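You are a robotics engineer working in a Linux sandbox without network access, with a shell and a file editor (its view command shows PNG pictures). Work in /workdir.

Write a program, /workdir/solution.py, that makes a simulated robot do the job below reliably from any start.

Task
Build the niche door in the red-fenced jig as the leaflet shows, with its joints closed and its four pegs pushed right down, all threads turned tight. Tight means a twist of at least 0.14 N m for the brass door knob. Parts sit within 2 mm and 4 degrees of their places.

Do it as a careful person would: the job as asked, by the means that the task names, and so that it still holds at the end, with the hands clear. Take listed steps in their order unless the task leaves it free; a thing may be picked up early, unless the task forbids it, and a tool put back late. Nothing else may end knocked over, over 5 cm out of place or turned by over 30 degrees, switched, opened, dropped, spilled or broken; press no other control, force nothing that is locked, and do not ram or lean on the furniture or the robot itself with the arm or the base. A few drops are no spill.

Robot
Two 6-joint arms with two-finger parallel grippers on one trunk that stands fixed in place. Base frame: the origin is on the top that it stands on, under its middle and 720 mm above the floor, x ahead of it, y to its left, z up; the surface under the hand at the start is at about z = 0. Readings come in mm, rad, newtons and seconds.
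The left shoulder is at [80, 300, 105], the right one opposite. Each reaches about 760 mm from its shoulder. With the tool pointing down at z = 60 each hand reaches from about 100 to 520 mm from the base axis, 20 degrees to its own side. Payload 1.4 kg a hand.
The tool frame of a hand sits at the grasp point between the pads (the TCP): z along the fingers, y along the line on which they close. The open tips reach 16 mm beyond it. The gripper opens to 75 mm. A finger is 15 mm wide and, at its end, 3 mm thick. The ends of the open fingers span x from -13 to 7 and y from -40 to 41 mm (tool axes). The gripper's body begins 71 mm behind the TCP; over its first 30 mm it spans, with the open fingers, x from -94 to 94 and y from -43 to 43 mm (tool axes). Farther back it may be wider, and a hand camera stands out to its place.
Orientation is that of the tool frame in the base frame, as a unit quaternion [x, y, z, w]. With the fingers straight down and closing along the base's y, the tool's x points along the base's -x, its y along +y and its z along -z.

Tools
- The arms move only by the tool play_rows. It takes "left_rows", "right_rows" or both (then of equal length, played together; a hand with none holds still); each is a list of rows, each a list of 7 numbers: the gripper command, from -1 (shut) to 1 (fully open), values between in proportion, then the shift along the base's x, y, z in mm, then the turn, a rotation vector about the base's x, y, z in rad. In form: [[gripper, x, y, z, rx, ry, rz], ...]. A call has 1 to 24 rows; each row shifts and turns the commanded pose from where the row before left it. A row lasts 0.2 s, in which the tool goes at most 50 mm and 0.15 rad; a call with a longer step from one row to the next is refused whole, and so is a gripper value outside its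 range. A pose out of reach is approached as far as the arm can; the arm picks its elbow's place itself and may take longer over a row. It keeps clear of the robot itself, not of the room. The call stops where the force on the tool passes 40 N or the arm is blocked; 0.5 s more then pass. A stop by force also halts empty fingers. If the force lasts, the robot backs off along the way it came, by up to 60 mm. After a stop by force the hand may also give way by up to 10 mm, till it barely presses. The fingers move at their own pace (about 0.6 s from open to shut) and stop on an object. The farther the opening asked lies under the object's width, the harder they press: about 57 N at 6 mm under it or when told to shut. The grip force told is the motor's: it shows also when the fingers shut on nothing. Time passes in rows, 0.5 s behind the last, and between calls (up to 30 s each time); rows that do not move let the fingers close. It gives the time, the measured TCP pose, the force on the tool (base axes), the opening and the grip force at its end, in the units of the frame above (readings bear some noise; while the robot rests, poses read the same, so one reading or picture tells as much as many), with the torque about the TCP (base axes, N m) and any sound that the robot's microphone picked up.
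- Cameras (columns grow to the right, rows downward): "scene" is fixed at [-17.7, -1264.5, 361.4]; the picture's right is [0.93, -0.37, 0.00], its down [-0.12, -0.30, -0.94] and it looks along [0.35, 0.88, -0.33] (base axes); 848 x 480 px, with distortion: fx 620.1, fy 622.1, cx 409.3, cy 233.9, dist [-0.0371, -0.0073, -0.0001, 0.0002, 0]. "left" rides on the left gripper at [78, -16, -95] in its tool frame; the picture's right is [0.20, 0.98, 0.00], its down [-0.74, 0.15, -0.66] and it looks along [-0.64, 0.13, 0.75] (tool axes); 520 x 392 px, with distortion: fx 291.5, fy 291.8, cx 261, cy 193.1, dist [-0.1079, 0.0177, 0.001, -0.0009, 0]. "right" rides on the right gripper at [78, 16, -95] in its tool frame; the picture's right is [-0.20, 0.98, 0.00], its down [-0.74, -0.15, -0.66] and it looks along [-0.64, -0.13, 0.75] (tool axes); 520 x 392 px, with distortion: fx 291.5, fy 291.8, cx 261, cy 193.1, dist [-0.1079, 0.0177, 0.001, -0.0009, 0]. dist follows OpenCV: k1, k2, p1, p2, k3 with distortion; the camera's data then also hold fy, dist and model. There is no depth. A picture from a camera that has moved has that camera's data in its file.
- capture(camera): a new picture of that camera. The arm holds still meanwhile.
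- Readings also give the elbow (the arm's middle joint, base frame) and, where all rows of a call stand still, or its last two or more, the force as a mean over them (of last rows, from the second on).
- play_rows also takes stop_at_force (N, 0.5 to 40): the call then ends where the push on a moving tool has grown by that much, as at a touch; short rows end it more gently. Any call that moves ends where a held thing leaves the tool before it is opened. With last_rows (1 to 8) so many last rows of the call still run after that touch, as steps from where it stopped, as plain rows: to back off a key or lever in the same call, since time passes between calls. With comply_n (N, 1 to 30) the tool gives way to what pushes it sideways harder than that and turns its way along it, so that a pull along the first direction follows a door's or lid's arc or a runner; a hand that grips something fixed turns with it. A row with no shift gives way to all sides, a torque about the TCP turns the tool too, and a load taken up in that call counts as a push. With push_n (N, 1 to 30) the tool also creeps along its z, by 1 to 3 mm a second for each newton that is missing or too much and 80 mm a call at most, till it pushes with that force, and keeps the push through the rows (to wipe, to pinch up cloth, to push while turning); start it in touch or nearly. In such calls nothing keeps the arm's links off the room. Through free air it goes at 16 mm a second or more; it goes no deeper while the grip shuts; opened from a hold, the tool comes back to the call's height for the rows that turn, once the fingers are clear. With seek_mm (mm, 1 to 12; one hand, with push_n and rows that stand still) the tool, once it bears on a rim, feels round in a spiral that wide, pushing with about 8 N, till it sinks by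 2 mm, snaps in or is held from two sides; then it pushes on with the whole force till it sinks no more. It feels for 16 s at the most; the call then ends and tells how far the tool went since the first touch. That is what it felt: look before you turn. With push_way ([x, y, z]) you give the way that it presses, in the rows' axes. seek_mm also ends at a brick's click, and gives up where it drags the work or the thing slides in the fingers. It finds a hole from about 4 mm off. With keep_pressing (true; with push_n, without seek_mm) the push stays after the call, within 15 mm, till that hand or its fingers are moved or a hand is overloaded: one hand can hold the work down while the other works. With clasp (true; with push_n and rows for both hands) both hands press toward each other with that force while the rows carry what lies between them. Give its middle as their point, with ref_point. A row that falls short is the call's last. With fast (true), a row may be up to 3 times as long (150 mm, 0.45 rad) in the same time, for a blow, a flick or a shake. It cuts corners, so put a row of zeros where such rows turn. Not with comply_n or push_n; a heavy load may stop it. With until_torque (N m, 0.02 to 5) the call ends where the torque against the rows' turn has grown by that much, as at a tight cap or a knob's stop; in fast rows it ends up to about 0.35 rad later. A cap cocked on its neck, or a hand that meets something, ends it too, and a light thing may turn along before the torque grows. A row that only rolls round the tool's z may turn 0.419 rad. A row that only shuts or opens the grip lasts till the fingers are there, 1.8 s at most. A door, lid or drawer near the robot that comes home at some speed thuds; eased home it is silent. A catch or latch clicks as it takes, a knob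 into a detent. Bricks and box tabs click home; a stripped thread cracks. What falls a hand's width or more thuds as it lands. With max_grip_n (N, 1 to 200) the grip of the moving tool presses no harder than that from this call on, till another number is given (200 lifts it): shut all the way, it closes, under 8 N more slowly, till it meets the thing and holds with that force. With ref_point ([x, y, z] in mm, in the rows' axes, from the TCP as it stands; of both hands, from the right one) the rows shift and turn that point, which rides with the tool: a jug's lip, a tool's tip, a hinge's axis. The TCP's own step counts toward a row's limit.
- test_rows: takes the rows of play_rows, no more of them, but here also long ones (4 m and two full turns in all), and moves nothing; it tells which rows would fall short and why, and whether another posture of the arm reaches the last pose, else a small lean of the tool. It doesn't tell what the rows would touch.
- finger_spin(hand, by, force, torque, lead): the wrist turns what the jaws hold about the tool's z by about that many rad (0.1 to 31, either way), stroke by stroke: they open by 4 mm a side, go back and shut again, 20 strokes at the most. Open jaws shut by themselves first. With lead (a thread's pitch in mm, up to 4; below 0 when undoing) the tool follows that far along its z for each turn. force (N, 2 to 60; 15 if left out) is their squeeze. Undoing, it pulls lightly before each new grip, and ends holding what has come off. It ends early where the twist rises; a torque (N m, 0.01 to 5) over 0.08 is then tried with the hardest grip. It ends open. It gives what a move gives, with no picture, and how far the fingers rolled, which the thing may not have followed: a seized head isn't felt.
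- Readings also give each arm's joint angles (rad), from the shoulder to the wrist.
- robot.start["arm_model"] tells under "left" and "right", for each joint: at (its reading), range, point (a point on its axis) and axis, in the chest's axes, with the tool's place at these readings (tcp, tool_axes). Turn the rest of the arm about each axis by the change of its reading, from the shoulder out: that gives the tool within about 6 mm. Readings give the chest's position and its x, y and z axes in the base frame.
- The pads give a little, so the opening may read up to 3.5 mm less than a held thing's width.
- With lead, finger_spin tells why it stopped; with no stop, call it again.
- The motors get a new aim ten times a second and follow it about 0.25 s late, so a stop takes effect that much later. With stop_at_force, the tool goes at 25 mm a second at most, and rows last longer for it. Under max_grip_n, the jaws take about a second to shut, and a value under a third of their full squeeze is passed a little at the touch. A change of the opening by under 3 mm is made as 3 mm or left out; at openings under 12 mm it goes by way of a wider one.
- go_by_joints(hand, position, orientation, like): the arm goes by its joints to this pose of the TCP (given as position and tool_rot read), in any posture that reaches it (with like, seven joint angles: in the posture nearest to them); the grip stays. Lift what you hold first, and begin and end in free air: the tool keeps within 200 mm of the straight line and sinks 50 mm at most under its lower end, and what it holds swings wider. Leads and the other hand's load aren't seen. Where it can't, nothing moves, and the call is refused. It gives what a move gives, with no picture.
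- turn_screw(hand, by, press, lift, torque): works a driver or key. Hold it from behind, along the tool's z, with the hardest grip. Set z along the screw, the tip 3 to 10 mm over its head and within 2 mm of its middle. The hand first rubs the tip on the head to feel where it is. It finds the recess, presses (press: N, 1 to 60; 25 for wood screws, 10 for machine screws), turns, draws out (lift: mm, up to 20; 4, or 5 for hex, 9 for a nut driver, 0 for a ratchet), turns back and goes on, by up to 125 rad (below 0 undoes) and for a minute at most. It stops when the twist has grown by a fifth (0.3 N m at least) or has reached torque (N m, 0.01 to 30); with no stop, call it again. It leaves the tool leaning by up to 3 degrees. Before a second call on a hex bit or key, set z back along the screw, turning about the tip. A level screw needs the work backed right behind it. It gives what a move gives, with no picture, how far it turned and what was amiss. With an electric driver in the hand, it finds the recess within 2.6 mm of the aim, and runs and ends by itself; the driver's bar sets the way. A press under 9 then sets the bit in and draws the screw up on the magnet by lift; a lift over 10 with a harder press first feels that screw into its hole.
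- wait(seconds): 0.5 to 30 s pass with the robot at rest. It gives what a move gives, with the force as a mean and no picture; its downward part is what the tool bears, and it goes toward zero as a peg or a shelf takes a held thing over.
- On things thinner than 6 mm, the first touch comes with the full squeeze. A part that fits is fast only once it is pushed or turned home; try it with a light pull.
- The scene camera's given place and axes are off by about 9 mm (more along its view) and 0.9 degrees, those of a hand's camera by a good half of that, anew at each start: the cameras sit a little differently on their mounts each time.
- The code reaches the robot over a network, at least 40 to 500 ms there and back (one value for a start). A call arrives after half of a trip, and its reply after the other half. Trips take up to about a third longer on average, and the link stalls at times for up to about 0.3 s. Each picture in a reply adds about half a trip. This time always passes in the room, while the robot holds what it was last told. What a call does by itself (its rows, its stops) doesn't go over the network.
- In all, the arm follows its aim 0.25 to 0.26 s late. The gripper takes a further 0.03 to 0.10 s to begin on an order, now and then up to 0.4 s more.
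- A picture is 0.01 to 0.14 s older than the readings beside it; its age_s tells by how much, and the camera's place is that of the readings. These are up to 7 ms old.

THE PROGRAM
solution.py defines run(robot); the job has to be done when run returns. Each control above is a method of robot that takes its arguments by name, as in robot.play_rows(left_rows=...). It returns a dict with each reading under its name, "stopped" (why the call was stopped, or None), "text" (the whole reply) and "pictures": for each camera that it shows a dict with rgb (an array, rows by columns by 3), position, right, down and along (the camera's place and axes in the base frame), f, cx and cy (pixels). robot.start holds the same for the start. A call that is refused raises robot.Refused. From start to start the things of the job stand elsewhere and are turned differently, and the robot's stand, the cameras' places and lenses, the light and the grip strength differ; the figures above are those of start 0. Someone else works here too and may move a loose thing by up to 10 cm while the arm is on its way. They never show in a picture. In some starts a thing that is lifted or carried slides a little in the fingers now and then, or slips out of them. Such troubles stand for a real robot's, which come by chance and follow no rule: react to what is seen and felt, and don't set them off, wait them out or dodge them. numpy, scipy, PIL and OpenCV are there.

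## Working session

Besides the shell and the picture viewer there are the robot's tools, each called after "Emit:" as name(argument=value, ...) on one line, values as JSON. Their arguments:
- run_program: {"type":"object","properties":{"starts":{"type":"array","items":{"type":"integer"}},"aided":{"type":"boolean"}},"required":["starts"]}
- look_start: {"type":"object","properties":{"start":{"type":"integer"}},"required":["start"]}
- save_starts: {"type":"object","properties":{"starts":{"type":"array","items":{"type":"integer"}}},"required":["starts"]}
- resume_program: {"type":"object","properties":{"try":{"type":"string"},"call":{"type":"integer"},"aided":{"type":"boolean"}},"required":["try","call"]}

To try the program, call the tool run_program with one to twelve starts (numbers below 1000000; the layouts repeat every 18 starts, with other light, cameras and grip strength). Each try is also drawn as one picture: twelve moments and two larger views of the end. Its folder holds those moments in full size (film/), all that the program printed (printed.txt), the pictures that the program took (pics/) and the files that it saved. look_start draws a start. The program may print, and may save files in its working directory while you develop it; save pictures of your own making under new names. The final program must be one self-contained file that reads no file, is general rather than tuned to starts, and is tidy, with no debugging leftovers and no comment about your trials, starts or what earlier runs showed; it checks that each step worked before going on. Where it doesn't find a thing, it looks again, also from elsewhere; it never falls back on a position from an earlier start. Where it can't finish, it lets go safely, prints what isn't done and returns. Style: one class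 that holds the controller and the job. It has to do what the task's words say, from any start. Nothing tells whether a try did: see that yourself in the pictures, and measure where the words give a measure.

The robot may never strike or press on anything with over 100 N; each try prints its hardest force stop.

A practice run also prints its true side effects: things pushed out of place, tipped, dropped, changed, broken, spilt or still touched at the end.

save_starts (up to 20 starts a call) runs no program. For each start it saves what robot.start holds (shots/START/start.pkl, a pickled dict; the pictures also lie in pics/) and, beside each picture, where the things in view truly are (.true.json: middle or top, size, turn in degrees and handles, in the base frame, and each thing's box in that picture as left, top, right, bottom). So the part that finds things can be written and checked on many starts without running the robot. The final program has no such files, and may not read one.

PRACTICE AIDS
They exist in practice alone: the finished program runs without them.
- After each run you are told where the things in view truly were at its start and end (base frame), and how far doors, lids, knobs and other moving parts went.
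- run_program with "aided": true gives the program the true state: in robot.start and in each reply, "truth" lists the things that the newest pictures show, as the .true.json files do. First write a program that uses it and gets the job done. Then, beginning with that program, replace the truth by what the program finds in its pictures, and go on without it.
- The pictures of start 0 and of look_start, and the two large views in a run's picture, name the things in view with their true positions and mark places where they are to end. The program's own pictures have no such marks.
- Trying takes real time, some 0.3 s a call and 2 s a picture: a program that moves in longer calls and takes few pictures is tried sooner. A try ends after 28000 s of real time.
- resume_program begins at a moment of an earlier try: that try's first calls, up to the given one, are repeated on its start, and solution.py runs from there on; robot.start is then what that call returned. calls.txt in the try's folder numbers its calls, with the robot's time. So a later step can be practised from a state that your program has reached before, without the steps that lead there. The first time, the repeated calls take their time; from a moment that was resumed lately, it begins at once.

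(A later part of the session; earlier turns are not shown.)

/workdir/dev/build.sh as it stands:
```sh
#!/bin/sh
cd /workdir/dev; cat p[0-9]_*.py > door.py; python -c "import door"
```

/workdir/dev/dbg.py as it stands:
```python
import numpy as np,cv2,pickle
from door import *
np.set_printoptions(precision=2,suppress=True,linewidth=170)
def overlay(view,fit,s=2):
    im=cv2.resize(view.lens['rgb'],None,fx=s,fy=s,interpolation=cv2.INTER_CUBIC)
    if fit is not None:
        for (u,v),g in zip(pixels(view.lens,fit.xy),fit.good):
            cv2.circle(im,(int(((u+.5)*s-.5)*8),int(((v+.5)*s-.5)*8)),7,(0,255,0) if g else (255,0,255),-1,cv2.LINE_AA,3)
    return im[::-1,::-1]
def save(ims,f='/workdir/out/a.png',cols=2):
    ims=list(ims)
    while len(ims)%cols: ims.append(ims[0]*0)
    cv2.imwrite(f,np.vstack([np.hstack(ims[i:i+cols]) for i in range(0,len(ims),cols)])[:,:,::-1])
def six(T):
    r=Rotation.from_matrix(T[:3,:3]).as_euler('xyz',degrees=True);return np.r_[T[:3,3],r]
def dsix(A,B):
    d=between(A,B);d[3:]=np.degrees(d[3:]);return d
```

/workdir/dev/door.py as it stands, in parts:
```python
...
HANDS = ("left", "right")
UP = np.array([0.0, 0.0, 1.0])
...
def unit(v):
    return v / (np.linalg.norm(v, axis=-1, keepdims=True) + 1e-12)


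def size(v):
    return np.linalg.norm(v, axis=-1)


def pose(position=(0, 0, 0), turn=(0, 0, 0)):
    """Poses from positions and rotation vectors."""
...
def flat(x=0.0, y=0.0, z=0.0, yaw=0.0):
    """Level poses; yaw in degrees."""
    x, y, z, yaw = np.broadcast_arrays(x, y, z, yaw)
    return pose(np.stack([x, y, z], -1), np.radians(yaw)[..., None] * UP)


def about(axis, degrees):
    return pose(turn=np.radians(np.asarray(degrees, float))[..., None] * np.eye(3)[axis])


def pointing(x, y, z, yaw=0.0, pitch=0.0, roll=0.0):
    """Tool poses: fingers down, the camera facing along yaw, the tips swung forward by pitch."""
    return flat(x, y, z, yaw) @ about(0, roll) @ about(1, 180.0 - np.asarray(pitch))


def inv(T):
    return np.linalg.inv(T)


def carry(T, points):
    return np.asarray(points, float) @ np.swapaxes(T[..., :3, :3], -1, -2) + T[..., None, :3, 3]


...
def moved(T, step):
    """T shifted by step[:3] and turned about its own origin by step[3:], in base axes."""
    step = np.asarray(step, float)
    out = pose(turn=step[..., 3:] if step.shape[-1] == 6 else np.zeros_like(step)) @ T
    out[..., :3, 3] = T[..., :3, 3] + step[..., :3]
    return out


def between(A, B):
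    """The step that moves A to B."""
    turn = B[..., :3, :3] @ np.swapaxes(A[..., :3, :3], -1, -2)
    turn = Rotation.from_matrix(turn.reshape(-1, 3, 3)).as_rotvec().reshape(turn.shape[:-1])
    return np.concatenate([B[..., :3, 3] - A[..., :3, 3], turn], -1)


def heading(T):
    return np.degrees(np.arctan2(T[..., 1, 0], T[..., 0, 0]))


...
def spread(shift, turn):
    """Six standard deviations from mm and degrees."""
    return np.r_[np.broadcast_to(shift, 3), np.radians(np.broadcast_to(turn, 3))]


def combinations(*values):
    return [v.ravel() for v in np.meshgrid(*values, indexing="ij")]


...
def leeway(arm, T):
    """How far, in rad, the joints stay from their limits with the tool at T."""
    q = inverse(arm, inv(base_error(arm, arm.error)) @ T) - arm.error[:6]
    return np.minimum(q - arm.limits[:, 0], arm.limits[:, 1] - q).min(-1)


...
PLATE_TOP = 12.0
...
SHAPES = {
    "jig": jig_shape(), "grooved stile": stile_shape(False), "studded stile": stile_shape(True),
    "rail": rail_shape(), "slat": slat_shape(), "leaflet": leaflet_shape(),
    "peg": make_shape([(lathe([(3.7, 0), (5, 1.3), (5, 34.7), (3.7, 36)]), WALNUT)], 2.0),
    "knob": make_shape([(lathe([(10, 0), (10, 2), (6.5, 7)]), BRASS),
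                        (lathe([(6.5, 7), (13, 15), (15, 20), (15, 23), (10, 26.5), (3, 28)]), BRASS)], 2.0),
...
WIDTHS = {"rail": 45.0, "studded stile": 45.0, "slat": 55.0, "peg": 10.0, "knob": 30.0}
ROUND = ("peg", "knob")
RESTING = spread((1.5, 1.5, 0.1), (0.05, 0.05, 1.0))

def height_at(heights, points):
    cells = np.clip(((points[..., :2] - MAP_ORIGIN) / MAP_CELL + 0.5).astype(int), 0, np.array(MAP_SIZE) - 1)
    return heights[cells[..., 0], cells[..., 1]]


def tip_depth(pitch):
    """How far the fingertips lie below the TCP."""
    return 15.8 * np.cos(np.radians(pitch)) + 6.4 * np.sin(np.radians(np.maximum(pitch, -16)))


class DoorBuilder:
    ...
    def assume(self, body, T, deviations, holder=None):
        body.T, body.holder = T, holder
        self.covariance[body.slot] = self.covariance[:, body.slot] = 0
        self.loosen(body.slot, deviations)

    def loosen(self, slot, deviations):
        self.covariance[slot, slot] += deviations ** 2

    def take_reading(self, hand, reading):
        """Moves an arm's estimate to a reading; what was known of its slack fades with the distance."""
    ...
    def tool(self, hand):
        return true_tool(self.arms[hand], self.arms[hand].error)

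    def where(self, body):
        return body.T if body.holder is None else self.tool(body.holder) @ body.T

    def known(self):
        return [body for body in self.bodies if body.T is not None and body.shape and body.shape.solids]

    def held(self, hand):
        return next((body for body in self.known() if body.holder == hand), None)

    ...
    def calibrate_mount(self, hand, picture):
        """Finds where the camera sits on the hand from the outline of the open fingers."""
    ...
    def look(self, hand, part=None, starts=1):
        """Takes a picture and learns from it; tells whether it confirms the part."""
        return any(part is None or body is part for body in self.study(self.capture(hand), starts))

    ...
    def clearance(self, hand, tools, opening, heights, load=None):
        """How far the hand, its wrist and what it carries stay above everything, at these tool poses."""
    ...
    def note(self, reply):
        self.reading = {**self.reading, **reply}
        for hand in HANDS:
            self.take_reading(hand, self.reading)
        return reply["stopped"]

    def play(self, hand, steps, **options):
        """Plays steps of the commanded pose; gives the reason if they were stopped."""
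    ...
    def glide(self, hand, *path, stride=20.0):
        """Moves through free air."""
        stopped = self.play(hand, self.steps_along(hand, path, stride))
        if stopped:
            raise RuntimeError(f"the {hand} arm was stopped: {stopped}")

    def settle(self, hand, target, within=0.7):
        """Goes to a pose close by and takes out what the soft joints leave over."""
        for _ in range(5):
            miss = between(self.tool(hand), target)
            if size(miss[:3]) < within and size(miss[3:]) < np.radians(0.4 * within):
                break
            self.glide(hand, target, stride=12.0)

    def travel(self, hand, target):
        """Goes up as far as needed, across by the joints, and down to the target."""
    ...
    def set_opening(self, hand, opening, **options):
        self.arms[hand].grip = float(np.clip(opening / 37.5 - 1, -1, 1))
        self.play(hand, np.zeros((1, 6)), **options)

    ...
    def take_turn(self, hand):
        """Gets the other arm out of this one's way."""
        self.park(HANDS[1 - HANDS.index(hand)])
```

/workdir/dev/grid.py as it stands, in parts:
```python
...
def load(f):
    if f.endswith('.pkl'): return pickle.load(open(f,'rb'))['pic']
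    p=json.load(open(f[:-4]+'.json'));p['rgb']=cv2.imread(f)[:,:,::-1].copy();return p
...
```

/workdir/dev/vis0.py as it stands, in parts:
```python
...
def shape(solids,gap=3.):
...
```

```bash
cd /workdir/dev; cat > p5_handling.py <<'E'

    # ---- choosing grips

    def grips(self, part):
        """Tool poses in the part's frame with their costs, and the ways it may lie in the fingers when taken."""
        if part.kind in ROUND:
            offset, yaw, pitch = combinations([0], [0], [0, 8, 16, 24, 32, -10, -20])
            ways, way_costs = flat(yaw=np.arange(0, 360, 15)), np.zeros(24)
        else:
            offset, yaw, pitch = combinations(np.array([0, 0.4, -0.4, 0.8, -0.8]) * GRIP_SPANS[part.kind], [0, 180],
                                              [0, 10, 20, 28, -12])
            rolls = np.array([0, 5, -5, 10, -10])
            ways, way_costs = pose((0, 0, 9)) @ about(0, rolls) @ pose((0, 0, -9)), np.abs(rolls) / 4
        poses = pointing(offset, 0, 0, yaw, pitch) @ pose((0, 0, -9))
        poses[:, 2, 3] = TIP_HEIGHTS[part.kind] + tip_depth(pitch)
        return Record(poses=poses, pitch=pitch, costs=np.abs(pitch) / 25 + np.abs(offset) / 40,
                      ways=ways, way_costs=way_costs)

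    def effort(self, hand, tools, opening, heights):
        """How awkward these tool poses are for an arm; infinite where it cannot work there."""
        arm = self.arms[hand]
        room = np.minimum(leeway(arm, tools), leeway(arm, moved(tools, 35 * UP)))
        cost = np.where(room > 0.05, 0.12 / np.clip(room, 0.05, 0.4), np.inf)
        cost += np.maximum(170 - size((tools[..., :3, 3] - arm.base)[..., :2]), 0) / 15
        possible = np.isfinite(cost)
        if possible.any():
            free = self.clearance(hand, tools[possible], opening, heights) > -1
            cost[possible] += np.where(free, 0, np.inf)
        return cost

    def resting_places(self, part):
        """Free, level places on the table or the jig's plate: poses by position and yaw, and which are free."""
        x, y, yaw = (v.reshape(-1, 12) for v in
                     combinations(np.arange(170, 460, 45), np.arange(-470, 471, 45), np.arange(0, 360, 30)))
        under = height_at(self.heights(part, margin=16), carry(flat(x, y, 0, yaw), part.shape.points[::3]))
        level = under.max(-1)
        free = (level - under.min(-1) < 0.5) & (level < PLATE_TOP + 1)
        rows = free.any(1)
        return flat(x, y, level, yaw)[rows], free[rows]

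    def plan(self, parts, goals, upright=False):
        """The next carry: one of the parts to one of the goals, or else to a place where it can be taken anew.

        Each goal is a list of poses that the part must be brought to in one grip.
        """
        direct, indirect = [], []
        for part in parts:
            grips, heights, width = self.grips(part), self.heights(part), WIDTHS[part.kind]
            takes = part.T @ grips.ways[:, None] @ grips.poses
            starts, ends = {}, {}
            for hand in HANDS:
                start = self.effort(hand, takes, width + GRIP_ROOM, heights) + grips.way_costs[:, None]
                end = self.effort(hand, goals[:, :, None] @ grips.poses, width + 6, heights).max(1) + 1.5 * grips.costs
                end[:, upright & (grips.pitch != 0)] = np.inf
                starts[hand], ends[hand] = start, end
                grip = np.argmin(start.min(0) + end.min(0))
                way, goal = start[:, grip].argmin(), end[:, grip].argmin()
                direct.append(Record(cost=start[way, grip] + end[goal, grip], part=part, hand=hand, goal=goal,
                                     take=grips.ways[way] @ grips.poses[grip], hold=grips.poses[grip], rest=None))
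            indirect.append((part, grips, heights, starts, ends))
        plans = direct
        if min(plan.cost for plan in direct) > REGRIP_COST:
            plans = direct + [plan for options in indirect for plan in self.stop_overs(goals, *options)]
        best = min(plans, key=lambda plan: plan.cost)
        return best if np.isfinite(best.cost) else None

    def stop_overs(self, goals, part, grips, heights, starts, ends):
        places, free = self.resting_places(part)
        if not len(places):
            return
        there = {hand: self.effort(hand, places[:, :, None] @ grips.poses, WIDTHS[part.kind] + GRIP_ROOM, heights)
                 + np.where(free, 0, np.inf)[..., None] for hand in HANDS}
        onward = np.min([(there[hand] + ends[hand].min(0)).min(-1) for hand in HANDS], axis=0)
        if part.kind in ROUND:
            onward = onward.min(1, keepdims=True)
        distance = size(places[..., :2, 3] - goals[:, 0, :2, 3].mean(0))
        onward = np.minimum(onward, 30 + distance / 50) + distance / 400
        for hand in HANDS:
            cost = there[hand] + starts[hand].min(0) + grips.costs / 2 + onward[..., None]
            place, yaw, grip = np.unravel_index(cost.argmin(), cost.shape)
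            way = starts[hand][:, grip].argmin()
            yield Record(cost=cost[place, yaw, grip] + REGRIP_COST - 1, part=part, hand=hand, goal=None,
                         take=grips.ways[way] @ grips.poses[grip], hold=grips.poses[grip], rest=places[place, yaw])

    # ---- taking and putting down

    def fetch(self, parts, goals, upright=False):
        """Gets one of the parts into a grip that suits one of the goals; gives the plan that did it."""
        for _ in range(10):
            plan = self.plan(parts, goals, upright)
            if plan is None:
                raise RuntimeError(f"no {parts[0].kind} can be reached")
            if self.take(plan.hand, plan.part, plan.take):
                if plan.rest is None:
                    return plan
                self.put_down(plan.hand, plan.part, plan.rest)
        raise RuntimeError(f"the {parts[0].kind} could not be taken")

    def sight(self, hand, part):
        """Looks for a part where it is expected, and around there; tells whether it has kept its place."""
        before = part.T
        self.loosen(part.slot, spread((3, 3, 0), (0, 0, 0 if part.kind in ROUND else 2)))
        if not self.look(hand, part, starts=4):
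            self.search(part)
            return False
        return size(between(before, part.T)[:3]) < 12

    def take(self, hand, part, grip):
        """Takes a part and lifts it a little; False if it has to be planned anew."""
        width = WIDTHS[part.kind]
        self.take_turn(hand)
        self.arms[hand].grip = (width + GRIP_ROOM) / 37.5 - 1
        self.travel(hand, moved(part.T @ grip, 35 * UP))
        if not self.sight(hand, part):
            return False
        self.settle(hand, moved(part.T @ grip, 30 * UP), within=2.0)
        self.glide(hand, moved(part.T @ grip, 4 * UP), stride=10.0)
        if not self.look(hand, part):
            self.rise(hand, 35)
            return False
        self.settle(hand, part.T @ grip)
        lying = inv(self.tool(hand)) @ part.T
        self.set_opening(hand, 0)
        if abs(self.arms[hand].opening - width + 1) > 3.5:
            self.set_opening(hand, width + GRIP_ROOM)
            self.rise(hand, 35)
            return False
        across = lying[:3, 1] * np.sign(lying[1, 1])
        if part.kind in ROUND:
            across = unit([0, 1, 0] - lying[:3, 2] * lying[1, 2])
        lying = pose((0, 0, 9), np.cross(across, [0, 1, 0])) @ pose((0, 0, -9)) @ lying
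        lying[1, 3] = 0
        self.assume(part, lying, spread((1.5, 0.3, 1.5), (0.6, 1.5, 0.6)), hand)
        self.rise(hand, 20)
        return True

    def rise(self, hand, height):
        self.glide(hand, moved(self.tool(hand), height * UP), stride=12.0)

    def tool_for(self, part, T):
        """The tool pose that puts a held part at T."""
        return T @ inv(part.T)

    def check_hold(self, hand, part):
        """Measures how a held part lies in the fingers, where it may have slid."""
        self.loosen(part.slot, spread((1.5, 0.1, 1.5), (0.3, 1.5, 0.3)))
        return self.look(hand, part, starts=4)

    def let_go(self, hand, part, level, room=GRIP_ROOM):
        """Opens the fingers from a part that rests at the given level."""
        T = self.where(part)
        self.assume(part, flat(T[0, 3], T[1, 3], level, heading(T)), RESTING)
        self.set_opening(hand, WIDTHS[part.kind] + room)

    def put_down(self, hand, part, T):
        self.travel(hand, self.tool_for(part, moved(T, 15 * UP)))
        self.check_hold(hand, part)
        self.settle(hand, self.tool_for(part, moved(T, 4 * UP)), within=1.2)
        self.glide(hand, self.tool_for(part, moved(T, -2 * UP)), stride=3.0)
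        self.let_go(hand, part, T[2, 3])
        self.rise(hand, 35)
        self.look(hand, part)
E
python - <<'E'
s=open('p4_class.py').read()
s=s.replace('''ROUND = ("peg", "knob")
''','''TIP_HEIGHTS = {"rail": 8.7, "studded stile": 4.0, "slat": 3.0, "peg": 22.0, "knob": 9.0}
GRIP_SPANS = {"rail": 70.0, "studded stile": 90.0, "slat": 60.0}
ROUND = ("peg", "knob")
GRIP_ROOM = 20.0
REGRIP_COST = 4.5
''')
open('p4_class.py','w').write(s)
E
./build.sh
cat > devbot.py <<'E'
"""dev subclass: logging, overlays, checkpoints, truth-based finding"""
import sys,os,time,json,traceback,copy
from dbg import *
import door
class Proxy:
    def __init__(s,robot,bot=None): s.r=robot;s.n=0;s.log=open('log.txt','a',buffering=1);s.truth={}
    def __getattr__(s,name):
        f=getattr(s.r,name)
        if name in('start','Refused'): return f
        def call(**k):
            r=f(**k);s.n+=1
            o={a:b for a,b in k.items() if not a.endswith('_rows')};h=k.get('hand') or k.get('camera') or('left' if 'left_rows' in k else 'right')
            if name=='play_rows':
                R=np.array(k[h+'_rows']);d=R[:,1:].sum(0);d[3:]*=57.3
                s.log.write(f"#{s.n} t{r['clock']:.1f} {h[0]} n{len(R)} g{R[-1,0]:.2f} d{d} {o or ''} -> {np.array(r[h+'_position'])} F{np.array(r[h+'_ft_force'])} w{r[h+'_grip_width']} {r['stopped'] or ''}\n")
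            elif name!='capture': s.log.write(f"#{s.n} {name} {o} {r['text'][:600]}\n")
            s.last=r
            if r.get('truth'): s.lasttruth=r['truth']
            return r
        return call
def truth_pose(t):
    k=t['name'];c=t['centre'];z=t['foot_top_z'][0]
    if 'leaflet' in k: return flat(c[0],c[1],0,t['yaw']+90)@pose((-96,0,0))
    return flat(c[0],c[1],z,t['yaw']+(0 if 'rail' in k or 'peg' in k or 'knob' in k else 90)+(180 if 'stile' in k and 0 else 0))
class Dev(DoorBuilder):
    def __init__(s,robot):
        super().__init__(Proxy(robot));s.np=0
    def say(s,*a): s.robot.log.write(' '.join(map(str,a))+'\n')
    def tell(s,*a): s.say(*a);print(*a)
    def accept(s,fit): super().accept(fit);s.lastfit=fit
    def fit(s,view,bodies,starts=1):
        f=super().fit(view,bodies,starts);s.tried=f
        if f is not None and (f.shares.min()<.5): s.say('      weak',[(b.kind,int(c),round(float(x),2)) for b,c,x in zip(f.bodies,f.counts,f.shares) if x<.5])
        return f
    def capture(s,hand):
        v=super().capture(hand);s.np+=1;v.n=s.robot.n
        pickle.dump((hand,v.lens,{k:x for k,x in v.reading.items() if k.startswith(hand)}),open(f'v{v.n:03d}.pkl','wb'));return v
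    def study(s,view,starts=1):
        s.lastfit=s.tried=None;s.take_reading(view.hand,view.reading);T0=s.tool(view.hand);out=super().study(view,starts);f=s.lastfit or s.tried
        n=getattr(view,'n',0);cv2.imwrite(f'o{n:03d}.jpg',overlay(view,f,1.5)[:,:,::-1])
        s.say(f'#{n} look',view.hand[0],'dtool',dsix(T0,s.tool(view.hand)),[(b.kind[:4],int(c),round(float(x),2)) for b,c,x in zip(f.bodies,f.counts,f.shares)] if s.lastfit else 'NOFIT')
        return out
    def rel(s,body): return six(inv(s.jig.T)@s.where(body))
    def plan(s,*a,**k):
        t=time.time();p=super().plan(*a,**k)
        if p: s.say('plan',p.part.kind,six(p.part.T)[[0,1,5]],p.hand,'cost',round(p.cost,1),'goal',p.goal,'rest',None if p.rest is None else six(p.rest)[[0,1,2,5]],'take',six(p.take@about(1,180)),round(time.time()-t,1),'s')
        return p
    def checkpoint(s,name):
        d={k:v for k,v in s.__dict__.items() if k not in('robot','lastfit','tried')};pickle.dump((s.robot.n,d),open(f'cp_{name}.pkl','wb'));s.say('checkpoint',name,'call',s.robot.n)
    @classmethod
    def resume(cls,robot,path):
        s=cls.__new__(cls);n,d=pickle.load(open(path,'rb'));s.__dict__.update(d);s.robot=Proxy(robot);s.robot.n=n
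        for b in s.bodies:
            if b.kind in SHAPES: b.shape=SHAPES[b.kind]
        s.note({**robot.start,'stopped':None});return s
    def truth_survey(s,start):
        T={}
        for c in('scene','left','right'):
            for t in json.load(open(f'/workdir/shots/{start%18}/pics/000_{c}.true.json'))['things']: T[t['name'],tuple(t['centre'])]=t
        for h in HANDS: s.calibrate_mount(h,s.robot.start['pictures'][h])
        for t in T.values():
            b=next(b for b in s.bodies if b.T is None and b.kind.split()[0] in t['name'])
            s.assume(b,truth_pose(t),spread((2,2,.1),(.05,.05,1)))
        s.assume(s.jig,s.grooved.T@flat(0,0,-12,0),spread((.5,.5,0),(0,0,.2)));s.grooved.T=s.jig.T@flat(0,0,12,180)
        y=s.jig.T[1,3]
        for h in HANDS:
            arm=s.arms[h];s.take_turn(h)
            for dy in(0,-150):
                az=np.degrees(np.arctan2(y+dy-arm.base[1],280));d=np.hypot(y+dy-arm.base[1],280)
                s.travel(h,flat(*arm.base,az)@pointing(np.clip(d-30,200,400),0,130,0,15));s.study(s.capture(h),10)
    def search(s,part):
        s.tell('search',part.kind);T=[t for t in s.robot.lasttruth if part.kind.split()[0] in t['name']]
        others=[b for b in s.known() if b.kind==part.kind and b is not part]
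        T=[t for t in T if all(size(b.T[:2,3]-t['centre'][:2])>15 for b in others)]
        t=min(T,key=lambda t:size(part.T[:2,3]-t['centre'][:2]));s.assume(part,truth_pose(t),spread((2,2,.1),(.05,.05,1)))
def start_number(): return int(os.getcwd().split('start')[-1].split('_')[0])
E
cat > ../solution.py <<'E'
import sys
sys.path.insert(0,'/workdir/dev')
from devbot import *
def run(robot):
    b=Dev(robot);b.truth_survey(start_number())
    goals=np.array([[b.jig.T@flat(s*102.5,-97.5+dy,12,90*s) for dy in(-40,0)] for s in(1,)])
    p=b.fetch(b.rails,goals);h,part=p.hand,p.part
    b.check_hold(h,part);b.tell('inhand',six(inv(p.hold)),six(part.T))
    b.travel(h,b.tool_for(part,moved(goals[0,0],12*UP)));b.check_hold(h,part);b.tell(b.rel(part))
    b.settle(h,b.tool_for(part,moved(goals[0,0],3*UP)));b.look(h);b.tell(b.rel(part),b.rel(b.grooved))
    b.checkpoint('rail');print(b.robot.n)
E
```

```text
(no output)
```

Emit:
run_program(starts=[0], aided=true)

```text
start 0: the program ran to its end; ended at 72 s after 34 calls; force stops 0; side effects: door rail is still touched; picture: runs/006_start0/film.png
truly, at the start (base frame, mm): studded door stile middle [337.0, -512.0, 15.0], turned -79.0 degrees; door rail middle [310.0, -600.0, 10.0], turned -2.0 degrees; door rail middle [280.0, -754.0, 10.0], turned -103.0 degrees; beadboard slat middle [243.0, -61.0, 8.0], turned -82.0 degrees; beadboard slat middle [284.0, 61.0, 8.0], turned -94.0 degrees; beadboard slat middle [192.0, 174.0, 8.0], turned 88.0 degrees; walnut peg middle [522.0, 174.0, 18.0], turned -54.0 degrees; walnut peg middle [383.0, -108.0, 18.0], turned -110.0 degrees; walnut peg middle [508.0, 61.0, 18.0], turned -119.0 degrees; walnut peg middle [516.0, -39.0, 18.0], turned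 147.0 degrees; brass door knob middle [555.0, -568.0, 14.0], turned -93.0 degrees; grooved door stile middle [340.0, -167.0, 22.0], turned -90.0 degrees; leaflet middle [630.0, -311.0, 133.0], turned -94.0 degrees
truly, at the end (base frame, mm): studded door stile middle [337.0, -512.0, 15.0], turned -79.0 degrees; door rail middle [443.0, -306.0, 25.0], turned 90.0 degrees; door rail middle [280.0, -754.0, 10.0], turned -103.0 degrees; beadboard slat middle [243.0, -61.0, 8.0], turned -82.0 degrees; beadboard slat middle [284.0, 61.0, 8.0], turned -94.0 degrees; beadboard slat middle [192.0, 174.0, 8.0], turned 88.0 degrees; walnut peg middle [522.0, 174.0, 18.0], turned -54.0 degrees; walnut peg middle [383.0, -108.0, 18.0], turned -110.0 degrees; walnut peg middle [508.0, 61.0, 18.0], turned -119.0 degrees; walnut peg middle [516.0, -39.0, 18.0], turned 147.0 degrees; brass door knob middle [555.0, -568.0, 14.0], turned -93.0 degrees; grooved door stile middle [340.0, -167.0, 22.0], turned -90.0 degrees; leaflet middle [630.0, -311.0, 133.0], turned -94.0 degrees
inhand [  0.    0.   24.5 180.    0.  180. ] [  -0.78   -0.29   21.6  -179.96    0.18 -179.74]
[ 100.79 -137.41   28.35   -0.43   -0.86   89.89]
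[ 103.05 -138.15   15.27   -0.19    0.     90.03] [ -0.05   0.06  12.01   0.     0.   179.97]
34
```

```bash
cd /workdir; cut -c1-200 runs/006_start0/log.txt; tail -3 runs/006_start0/calls.txt | cut -c1-200; cat > dev/show.py <<'E'
import sys,glob,cv2,numpy as np
d=glob.glob(f'/workdir/runs/{int(sys.argv[1]):03d}_start{sys.argv[2]}*')[0];ims=[]
for n in sys.argv[3:]:
    im=cv2.imread(f'{d}/o{int(n):03d}.jpg').copy();cv2.putText(im,n,(5,25),0,.9,(0,255,255),2);ims.append(im)
c=min(2,len(ims)) if len(ims)<5 else 3
if c==3: ims=[cv2.resize(i,(520,392),interpolation=cv2.INTER_AREA) for i in ims]
while len(ims)%c: ims.append(ims[0]*0)
cv2.imwrite('/workdir/out/a.png',np.vstack([np.hstack(ims[i:i+c]) for i in range(0,len(ims),c)]))
E
ls runs/006_start0/o*.jpg | tr '\n' ' ' | sed 's/runs.006_start0.//g'
```

```text
#1 t5.5 r n24 g1.00 d[-287.14 -213.95    7.59   -4.23   -5.04  -76.58]  -> [ 111.6 -511.3  131.1] F[ 0.2 -0.3  0.5] w75.0 
#2 t6.7 r n2 g1.00 d[-13.38   2.73   0.36  -0.3   -0.05  -3.33]  -> [  98.7 -508.9  130. ] F[ 0.3  0.3 -0.8] w75.0 
#3 t11.4 l n20 g1.00 d[-129.53 -341.24   17.79   -8.21  -14.94  -59.01]  -> [266.5 -44.6 133. ] F[ 0.5 -0.6 -0.6] w75.0 
      weak [('peg', 3, 0.0)]
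#4 look l dtool [-2.77 -7.75  1.77 -1.39 -2.31 -0.  ] [('jig', 577, 0.91), ('groo', 202, 0.98), ('stud', 166, 0.92), ('knob', 19, 0.68), ('rail', 37, 0.95), ('slat', 157, 0.89), ('slat', 28, 0.86), ('
#5 t17.8 l n4 g1.00 d[-37.07 -13.18   0.45   1.56   2.37  -6.64]  -> [228.4 -56.1 135.2] F[ 1.7 -1.4  1.5] w75.0 
#6 look l dtool [ 0.41 -0.09 -0.84  0.09 -0.09  0.11] [('jig', 600, 0.9), ('groo', 132, 0.95), ('stud', 152, 0.93), ('knob', 20, 0.6), ('rail', 103, 0.81), ('slat', 207, 0.83), ('slat', 73, 0.71), ('p
#7 t25.3 l n24 g1.00 d[124.66 418.07  -4.82   3.37   5.06  77.75]  -> [354.  361.3 128.3] F[-0.2 -0.9 -0.3] w75.0 
#8 t30.3 l n21 g1.00 d[-249.39  138.08    2.06   -2.41    3.43   67.7 ]  -> [106.4 499.8 132. ] F[0.5 1.5 0.3] w75.0 
#9 t35.8 r n24 g1.00 d[225.29 201.11   1.81  -4.54  -5.37  78.19]  -> [ 321.7 -308.6  132.6] F[ 0.1 -0.3 -0.3] w75.0 
#10 t38.4 r n9 g1.00 d[ -9.18 128.72   0.69   0.54  -2.56  27.2 ]  -> [ 310.9 -178.1  134.1] F[ 0.2 -1.2 -1.8] w75.0 
      weak [('slat', 193, 0.42)]
#11 look r dtool [ 0.1   4.11  6.82  1.63 -2.73  1.81] [('jig', 373, 0.99), ('groo', 217, 0.94), ('slat', 148, 0.68), ('peg', 36, 0.94), ('peg', 27, 0.96), ('peg', 36, 1.0)]
#12 t44.7 r n11 g1.00 d[  -0.94 -137.2    -7.3    -1.06    2.86  -30.72]  -> [ 312.5 -314.1  126.3] F[ 0.7 -0.2  0.9] w75.0 
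#13 look r dtool [-0.46  0.75 -0.88 -0.11 -0.64  0.1 ] [('jig', 194, 0.89), ('groo', 294, 0.93), ('stud', 250, 0.97), ('knob', 23, 0.96), ('rail', 138, 0.91)]
plan rail [ 309.8  -600.03   -2.06] right cost 0.9 goal 0 rest None take [-0.   0.  24.5  0.  -0.   0. ] 0.0 s
#14 t49.1 r n15 g0.73 d[  -4.52 -281.26  -66.84    2.67   15.36    1.02]  -> [ 307.  -596.3   61.6] F[ 0.2  0.1 -0.8] w65.1 
#15 look r dtool [-2.71 -1.9  -3.05  0.37 -0.62  0.15] [('jig', 93, 0.75), ('stud', 202, 0.85), ('knob', 23, 0.74), ('rail', 164, 0.99), ('rail', 176, 0.89)]
#16 t50.9 r n1 g0.73 d[ 4.77  3.23 -4.56 -0.11  0.8   0.17]  -> [ 311.2 -593.4   57. ] F[-0.8 -0.2  0.1] w65.1 
#17 t52.3 r n3 g0.73 d[  0.32   0.18 -26.02  -0.5    0.1   -0.28]  -> [ 313.1 -593.5   31.9] F[-1.9  0.3  0.9] w65.1 
#18 look r dtool [-1.48 -0.64 -0.14 -0.01 -0.11 -0.07] [('jig', 33, 0.94), ('stud', 181, 0.85), ('rail', 163, 0.99), ('rail', 150, 0.78)]
#19 t53.8 r n1 g0.73 d[-0.18  1.01 -4.96  0.18 -0.2   0.28]  -> [ 313.  -591.5   24.6] F[-0.1 -0.5  0.1] w65.1 
#20 t54.7 r n1 g0.73 d[-0.17 -1.02  2.31  0.16 -0.11 -0.18]  -> [ 312.1 -591.9   26.7] F[-1.   0.9 -0.1] w65.1 
#21 t55.7 r n1 g0.73 d[ 0.68 -0.65  0.19 -0.3  -0.11 -0.06]  -> [ 313.  -593.5   28.7] F[-0.7  1.4 -0.3] w65.1 
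#22 t56.6 r n1 g0.73 d[-0.24  0.94 -1.81  0.05  0.1   0.05]  -> [ 314.  -592.7   26.7] F[0.2 0.1 0.5] w65.1 
#23 t57.6 r n1 g0.73 d[-1.26  0.13  0.16  0.05  0.1   0.04]  -> [ 311.5 -591.4   24.4] F[ 0.2 -0.3 -0.7] w65.1 
#24 t59.3 r n1 g-1.00 d[0. 0. 0. 0. 0. 0.]  -> [ 311.2 -590.6   24.6] F[-0.5  0.5  0.1] w44.3 
#25 t60.5 r n2 g-1.00 d[ 0.11  0.13 20.01 -0.   -0.    0.  ]  -> [ 310.5 -590.8   39. ] F[-0.2 -0.6 -0.6] w44.3 
#26 look r dtool [ 1.1   0.2  -0.98 -0.05 -0.07  0.16] [('jig', 43, 0.98), ('stud', 226, 0.85), ('rail', 120, 0.97), ('rail', 153, 0.79)]
inhand [  0.    0.   24.5 180.    0.  180. ] [  -0.78   -0.29   21.6  -179.96    0.18 -179.74]
#27 t65.3 r n18 g-1.00 d[129.11 283.04   6.64   2.93  -0.71  91.99]  -> [ 439.5 -307.4   49.9] F[ 1.7  0.8 -0.9] w44.3 
#28 look r dtool [-1.55 -0.73 -0.85 -0.21  0.01 -0.21] [('jig', 57, 0.93), ('groo', 182, 0.97), ('rail', 105, 0.95), ('slat', 78, 0.76), ('slat', 41, 0.71), ('slat', 53, 0.75)]
[ 100.79 -137.41   28.35   -0.43   -0.86   89.89]
#29 t67.5 r n2 g-1.00 d[  2.06   0.3  -13.18  -0.87   0.43   0.2 ]  -> [ 440.3 -307.8   37.3] F[ 0.6 -0.4 -0.8] w44.3 
#30 t68.5 r n1 g-1.00 d[ 1.14  0.62 -0.69 -0.25 -0.24  0.19]  -> [ 442.7 -307.1   35.7] F[ 0.8  0.1 -0.5] w44.3 
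#31 t69.4 r n1 g-1.00 d[-1.29 -0.1   0.88  0.23  0.08 -0.16]  -> [ 441.5 -307.6   34.3] F[0.9 0.5 0.4] w44.3 
#32 t70.3 r n1 g-1.00 d[-0.11  0.38  2.3   0.15  0.16  0.01]  -> [ 440.3 -307.9   37.3] F[-0.3  0.7 -0.3] w44.3 
#33 t71.3 r n1 g-1.00 d[ 1.06  0.67 -0.75  0.14 -0.49  0.02]  -> [ 442.4 -307.6   36.8] F[ 0.5  0.2 -1.9] w44.3 
#34 look r dtool [-0.72 -0.35 -0.03 -0.06  0.    0.04] [('jig', 51, 0.96), ('groo', 172, 0.91), ('rail', 121, 0.97), ('slat', 47, 0.87), ('slat', 41, 0.68), ('slat', 39, 0.67)]
[ 103.05 -138.15   15.27   -0.19    0.     90.03] [ -0.05   0.06  12.01   0.     0.   179.97]
checkpoint rail call 34
32 70.3 s play_rows
33 71.3 s play_rows
34 71.5 s capture
o004.jpg o006.jpg o011.jpg o013.jpg o015.jpg o018.jpg o026.jpg o028.jpg o034.jpg 
```

```bash
cd /workdir; python dev/show.py 6 0 11 18 28 34
```

```text
(no output)
```

View /workdir/out/a.png

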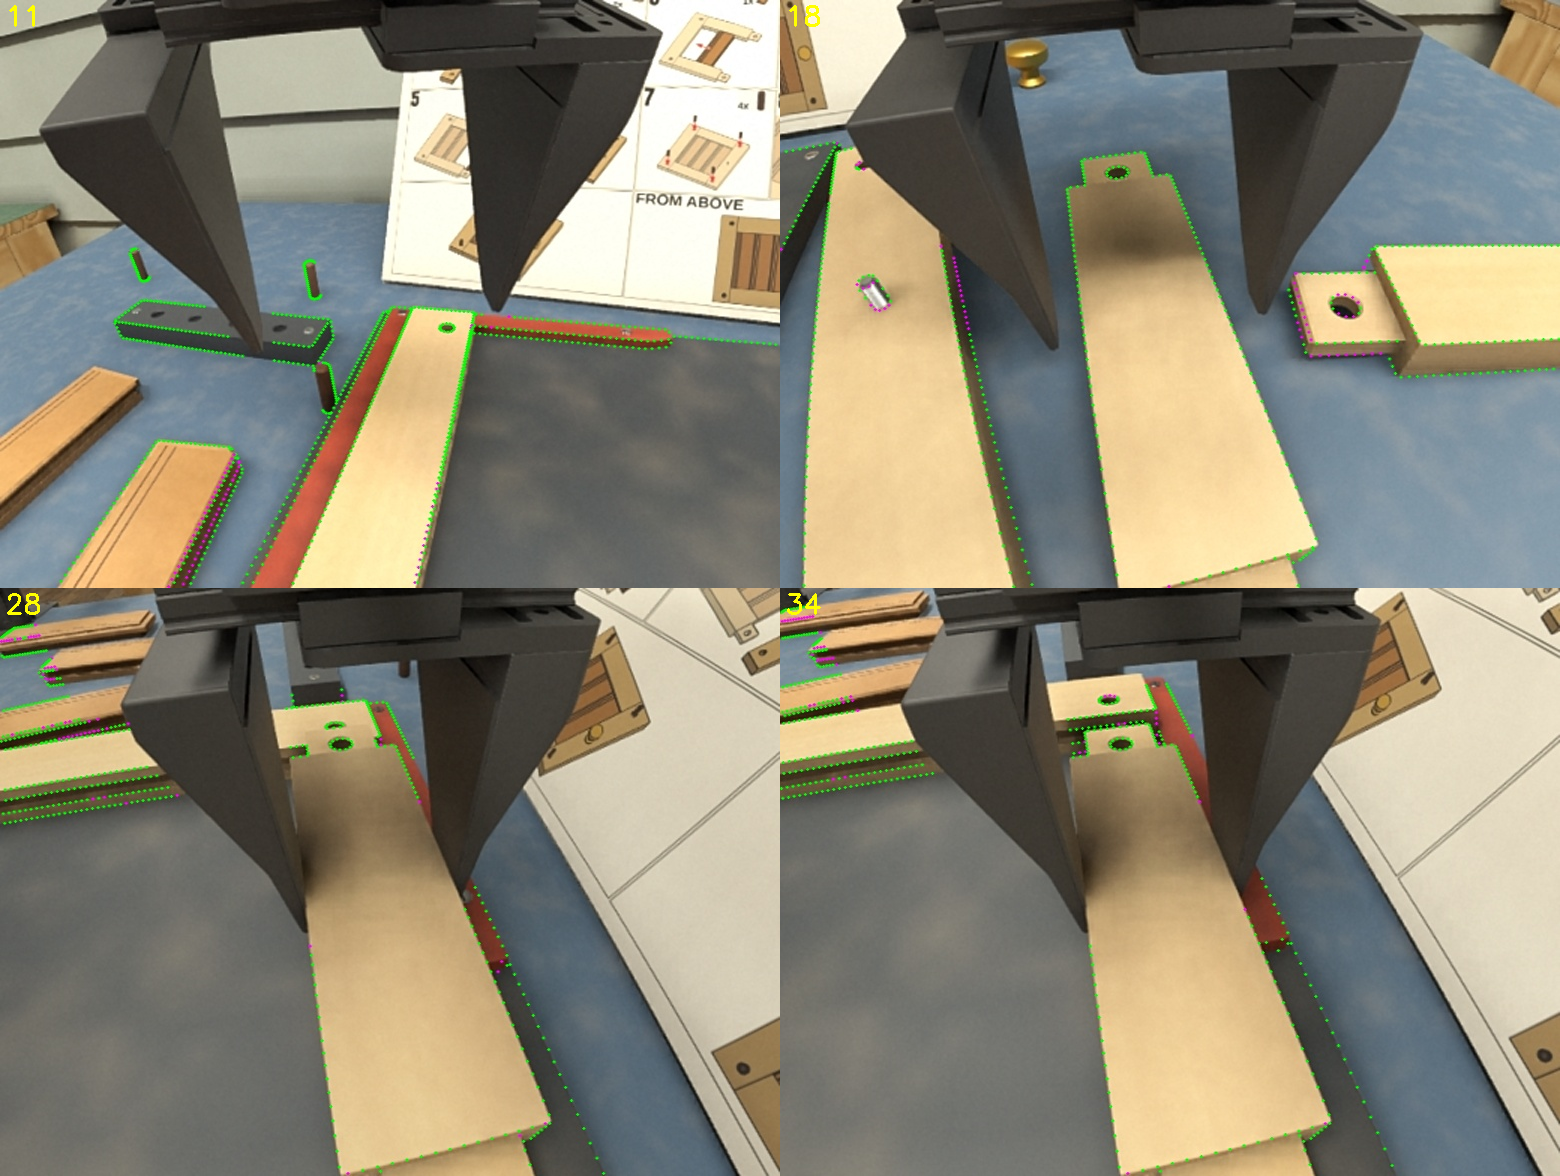

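```bash
cd /workdir
cat > solution.py <<'E'
import sys
sys.path.insert(0,'/workdir/dev')
from devbot import *
def run(robot):
    b=Dev.resume(robot,'/workdir/runs/006_start0/cp_rail.pkl');h='right';part=b.held(h);cum=np.zeros(3)
    def st(d,look=False,**k):
        n=int(size(np.array(d))/4)+1
        s=b.play(h,[np.r_[d,0,0,0]/n]*n+[np.zeros(6)]*2,**k);cum[:]+=d
        if look:
            b.loosen(b.arms[h].slot[18:],spread(1,.7));b.check_hold(h,part)
        print(cum,b.rel(part),np.array(b.reading[h+'_mean force']),s or '','L' if look else '')
    for i in range(4): st([0,0,0])
    for i in range(4): st([0,0,-2],i==3)
    for i in range(14): st([0,4,0],i%3==2)
    print(b.rel(b.grooved),six(part.T))
E
```

```text
(no output)
```

Emit:
resume_program(try="runs/006_start0", call=34, aided=true)

```text
start 0: the program ran to its end; ended at 109 s after 27 calls; force stops 0; side effects: door rail is still touched; picture: runs/007_start0/film.png
truly, at the start (base frame, mm): studded door stile middle [337.0, -512.0, 15.0], turned -79.0 degrees; door rail middle [310.0, -600.0, 10.0], turned -2.0 degrees; door rail middle [280.0, -754.0, 10.0], turned -103.0 degrees; beadboard slat middle [243.0, -61.0, 8.0], turned -82.0 degrees; beadboard slat middle [284.0, 61.0, 8.0], turned -94.0 degrees; beadboard slat middle [192.0, 174.0, 8.0], turned 88.0 degrees; walnut peg middle [522.0, 174.0, 18.0], turned -54.0 degrees; walnut peg middle [383.0, -108.0, 18.0], turned -110.0 degrees; walnut peg middle [508.0, 61.0, 18.0], turned -119.0 degrees; walnut peg middle [516.0, -39.0, 18.0], turned 147.0 degrees; brass door knob middle [555.0, -568.0, 14.0], turned -93.0 degrees; grooved door stile middle [340.0, -167.0, 22.0], turned -90.0 degrees; leaflet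 middle [630.0, -311.0, 133.0], turned -94.0 degrees
truly, at the end (base frame, mm): studded door stile middle [337.0, -512.0, 15.0], turned -79.0 degrees; door rail middle [442.0, -265.0, 25.0], turned 89.0 degrees; door rail middle [280.0, -754.0, 10.0], turned -103.0 degrees; beadboard slat middle [243.0, -61.0, 8.0], turned -82.0 degrees; beadboard slat middle [284.0, 61.0, 8.0], turned -94.0 degrees; beadboard slat middle [192.0, 174.0, 8.0], turned 88.0 degrees; walnut peg middle [522.0, 174.0, 18.0], turned -54.0 degrees; walnut peg middle [383.0, -108.0, 18.0], turned -110.0 degrees; walnut peg middle [508.0, 61.0, 18.0], turned -119.0 degrees; walnut peg middle [516.0, -39.0, 18.0], turned 147.0 degrees; brass door knob middle [555.0, -568.0, 14.0], turned -93.0 degrees; grooved door stile middle [341.0, -167.0, 22.0], turned -90.0 degrees; leaflet middle [630.0, -311.0, 133.0], turned -94.0 degrees
[0. 0. 0.] [ 102.8  -138.04   15.37   -0.03    0.01   90.11] [ 0.13  0.16 -1.13]  
[0. 0. 0.] [ 102.8  -138.04   15.37   -0.03    0.01   90.11] [ 0.37 -0.22 -1.07]  
[0. 0. 0.] [ 102.7  -138.04   15.37   -0.03    0.01   90.11] [ 0.52  0.25 -1.19]  
[0. 0. 0.] [ 102.7  -138.04   15.47   -0.03    0.01   90.11] [ 0.33  0.17 -0.91]  
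[ 0.  0. -2.] [ 103.19 -138.16   14.73   -0.27    0.09   90.03] [ 0.78  0.01 -0.91]  
[ 0.  0. -4.] [ 103.01 -138.25   12.75   -0.27    0.09   90.11] [-0.06  0.32 -0.25]  
[ 0.  0. -6.] [ 103.   -138.25   12.65   -0.27    0.09   90.11] [0.63 0.17 1.5 ]  
[ 0.  0. -8.] [ 102.94 -138.47   13.02   -0.51   -0.03   90.02] [0.07 0.8  2.51]  L
[ 0.  4. -8.] [ 102.87 -135.94   13.3    -0.58    0.03   89.94] [ 1.   -0.82  0.3 ]  
[ 0.  8. -8.] [ 102.91 -132.17   13.18   -0.65    0.09   89.93] [-0.88 -0.71  0.05]  
[ 0. 12. -8.] [ 103.12 -128.36   12.76   -0.74    0.17   89.83] [-1.3  -0.52 -0.32]  L
[ 0. 16. -8.] [ 103.18 -127.77   12.75   -0.65    0.39   89.59] [-0.99 -0.83  0.02]  
[ 0. 20. -8.] [ 102.5  -126.6    12.68   -0.72    0.77   89.58] [-0.43 -1.05 -1.05]  
[ 0. 24. -8.] [ 101.96 -121.52   12.66   -0.73    0.89   89.61] [-1.4  -0.76  0.01]  L
[ 0. 28. -8.] [ 102.58 -116.65   12.74   -0.79    0.93   89.78] [-1.2  -1.11 -0.15]  
[ 0. 32. -8.] [ 103.02 -113.16   12.82   -0.6     0.91   89.7 ] [-1.41 -1.2  -0.37]  
[ 0. 36. -8.] [ 102.99 -109.35   12.85   -0.55    0.91   89.62] [-1.61 -0.93  0.05]  L
[ 0. 40. -8.] [ 103.08 -105.95   13.13   -0.53    0.88   89.79] [-0.3  -1.91  0.38]  
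[ 0. 44. -8.] [ 102.87 -101.02   12.98   -0.5     0.99   89.71] [-0.72 -0.97 -0.01]  
[ 0. 48. -8.] [102.39 -97.37  12.82  -0.7    0.33  89.7 ] [-0.93 -1.5  -0.54]  L
[ 0. 52. -8.] [102.61 -96.43  13.26  -0.45   0.55  89.53] [-1.71 -3.05  0.38]  
[ 0. 56. -8.] [102.44 -95.99  14.84  -0.26   1.32  89.52] [-1.42 -4.06 -0.08]  
[  0.08   0.08  12.    -0.01   0.02 180.  ] [  -0.9    -0.24   21.19  179.82    0.82 -179.99]
```

```bash
cd /workdir; cat > solution.py <<'E'
import sys
sys.path.insert(0,'/workdir/dev')
from devbot import *
def run(robot):
    b=Dev.resume(robot,'/workdir/runs/006_start0/cp_rail.pkl');h='right';part=b.held(h);cum=np.zeros(3)
    def st(d,look=False,**k):
        n=int(size(np.array(d))/4)+1
        s=b.play(h,[np.r_[d,0,0,0]/n]*n+[np.zeros(6)]*2,**k);cum[:]+=d
        if look:
            b.loosen(b.arms[h].slot[18:],spread(1.5,1));b.loosen(b.grooved.slot,spread(.5,.3));b.check_hold(h,part)
        snd=[l for l in b.reading['text'].split('\n') if 'ound' in l or 'hear' in l]
        tr=[t for t in b.reading['truth'] if 'rail' in t['name'] and t['centre'][1]>-400]
        print(cum,b.rel(part),np.array(b.reading[h+'_mean force']),s or '','L' if look else '',snd,[(t['centre'],t.get('tilt')) for t in tr] if look else '')
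    st([0,0,-14]);st([0,45,0],True)
    for i in range(5): st([0,10,-4],i%2==0)
    print(b.reading['text'][:900])
    st([0,-50,20],True)
    for i in range(4): st([0,-6,0],i%2)
    print(b.rel(b.grooved),six(part.T))
E
```

```text
(no output)
```

Emit:
resume_program(try="runs/006_start0", call=34, aided=true)

```text
start 0: the program ran to its end; ended at 103 s after 19 calls; force stops 0; side effects: door rail is still touched; picture: runs/008_start0/film.png
truly, at the start (base frame, mm): studded door stile middle [337.0, -512.0, 15.0], turned -79.0 degrees; door rail middle [310.0, -600.0, 10.0], turned -2.0 degrees; door rail middle [280.0, -754.0, 10.0], turned -103.0 degrees; beadboard slat middle [243.0, -61.0, 8.0], turned -82.0 degrees; beadboard slat middle [284.0, 61.0, 8.0], turned -94.0 degrees; beadboard slat middle [192.0, 174.0, 8.0], turned 88.0 degrees; walnut peg middle [522.0, 174.0, 18.0], turned -54.0 degrees; walnut peg middle [383.0, -108.0, 18.0], turned -110.0 degrees; walnut peg middle [508.0, 61.0, 18.0], turned -119.0 degrees; walnut peg middle [516.0, -39.0, 18.0], turned 147.0 degrees; brass door knob middle [555.0, -568.0, 14.0], turned -93.0 degrees; grooved door stile middle [340.0, -167.0, 22.0], turned -90.0 degrees; leaflet middle [630.0, -311.0, 133.0], turned -94.0 degrees
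truly, at the end (base frame, mm): studded door stile middle [337.0, -512.0, 15.0], turned -79.0 degrees; door rail middle [444.0, -279.0, 23.0], turned 90.0 degrees; door rail middle [280.0, -754.0, 10.0], turned -103.0 degrees; beadboard slat middle [243.0, -61.0, 8.0], turned -82.0 degrees; beadboard slat middle [284.0, 61.0, 8.0], turned -94.0 degrees; beadboard slat middle [192.0, 174.0, 8.0], turned 88.0 degrees; walnut peg middle [522.0, 174.0, 18.0], turned -54.0 degrees; walnut peg middle [383.0, -108.0, 18.0], turned -110.0 degrees; brass door knob middle [555.0, -568.0, 14.0], turned -93.0 degrees; grooved door stile middle [341.0, -179.0, 23.0], turned -91.0 degrees; leaflet middle [630.0, -311.0, 133.0], turned -94.0 degrees
[  0.   0. -14.] [ 102.8  -138.26   12.35   -0.27    0.09   90.02] [-0.22  0.85  5.87]   [] 
[  0.  45. -14.] [ 101.82 -104.77   12.4    -0.9     0.59   89.52] [-1.53 -1.39  1.34]  L [] [([441.0, -273.0, 23.0], 1)]
[  0.  55. -18.] [ 101.85 -101.12   12.65   -1.02    0.63   88.93] [-1.11 -3.34  4.13]  L [] [([442.0, -269.0, 23.0], 1)]
[  0.  65. -22.] [101.73 -96.45  12.62  -1.03   1.31  88.92] [-1.46 -4.67  6.04]   [] 
[  0.  75. -26.] [102.1  -97.26  12.39  -1.15   0.71  88.88] [-2.06 -7.48  5.75]  L [] [([442.0, -265.0, 23.0], 1)]
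[  0.  85. -30.] [101.97 -96.52  12.41  -1.16   2.52  88.84] [ -1.78 -10.26   7.16]   [] 
[  0.  95. -34.] [102.16 -97.07  12.2   -1.1    0.85  88.9 ] [ -1.8  -11.42   7.45]  L [] [([442.0, -265.0, 23.0], 1)]
clock: 89.3
left_position: [105.9, 499.4, 131.8]
left_tool_rot: [-0.641, 0.767, 0.016, 0.02]
left_ft_force: [0.6, 0.2, 0.1]
left_mean force: [-0.13, 0.29, -0.15]
left_torque: [0.0, 0.03, 0.01]
left_grip_width: 75.0
left_grip_force: 0.0
left_joint angles: [-1.351, -0.136, 0.0, 1.918, 1.309, 1.574, 0.04]
left_elbow: [57.0, 284.0, 367.0]
right_position: [441.6, -261.1, 35.2]
right_tool_rot: [-0.691, 0.717, -0.053, -0.075]
right_ft_force: [-1.2, -10.8, 7.5]
right_mean force: [-1.8, -11.42, 7.45]
right_torque: [0.45, 0.01, 0.24]
right_grip_width: 44.6
right_grip_force: 56.3
right_joint angles: [0.279, 0.586, 0.0, 1.468, 1.173, 1.735, -1.248]
right_elbow: [220.1, -254.2, 325.1]
right joints allow a turn about the tool's z of: [3.316, -0.698]
chest position: [-0.1, 0.0, 104.9]
chest axes: [[1.0, 0.0, 0.0001], [0.0, 1.0, -0.0001], [-0.0001, 0.0001, 1.0]]
[  0.  45. -14.] [102.04 -97.56  12.48  -0.82  -1.69  89.7 ] [-0.74  1.89  3.76]  L [] [([442.0, -265.0, 23.0], 1)]
[  0.  39. -14.] [102.59 -99.17  12.41  -0.98  -2.49  89.89] [0.94 2.57 3.98]   [] 
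[  0.  33. -14.] [ 103.31 -102.35   12.59   -1.28   -1.04   90.12] [0.49 2.58 3.82]  L [] [([443.0, -270.0, 23.0], 1)]
[  0.  27. -14.] [ 103.64 -105.86   12.54   -1.28   -1.51   90.29] [0.46 2.85 3.44]   [] 
[  0.  21. -14.] [ 102.48 -107.82   15.17   -0.72   -0.43   90.04] [0.21 2.87 4.  ]  L [] [([444.0, -279.0, 23.0], 1)]
[  1.69  -0.14  11.42  -1.31   0.41 179.72] [  -0.73   -0.26   21.6  -179.91    1.25 -179.55]
```

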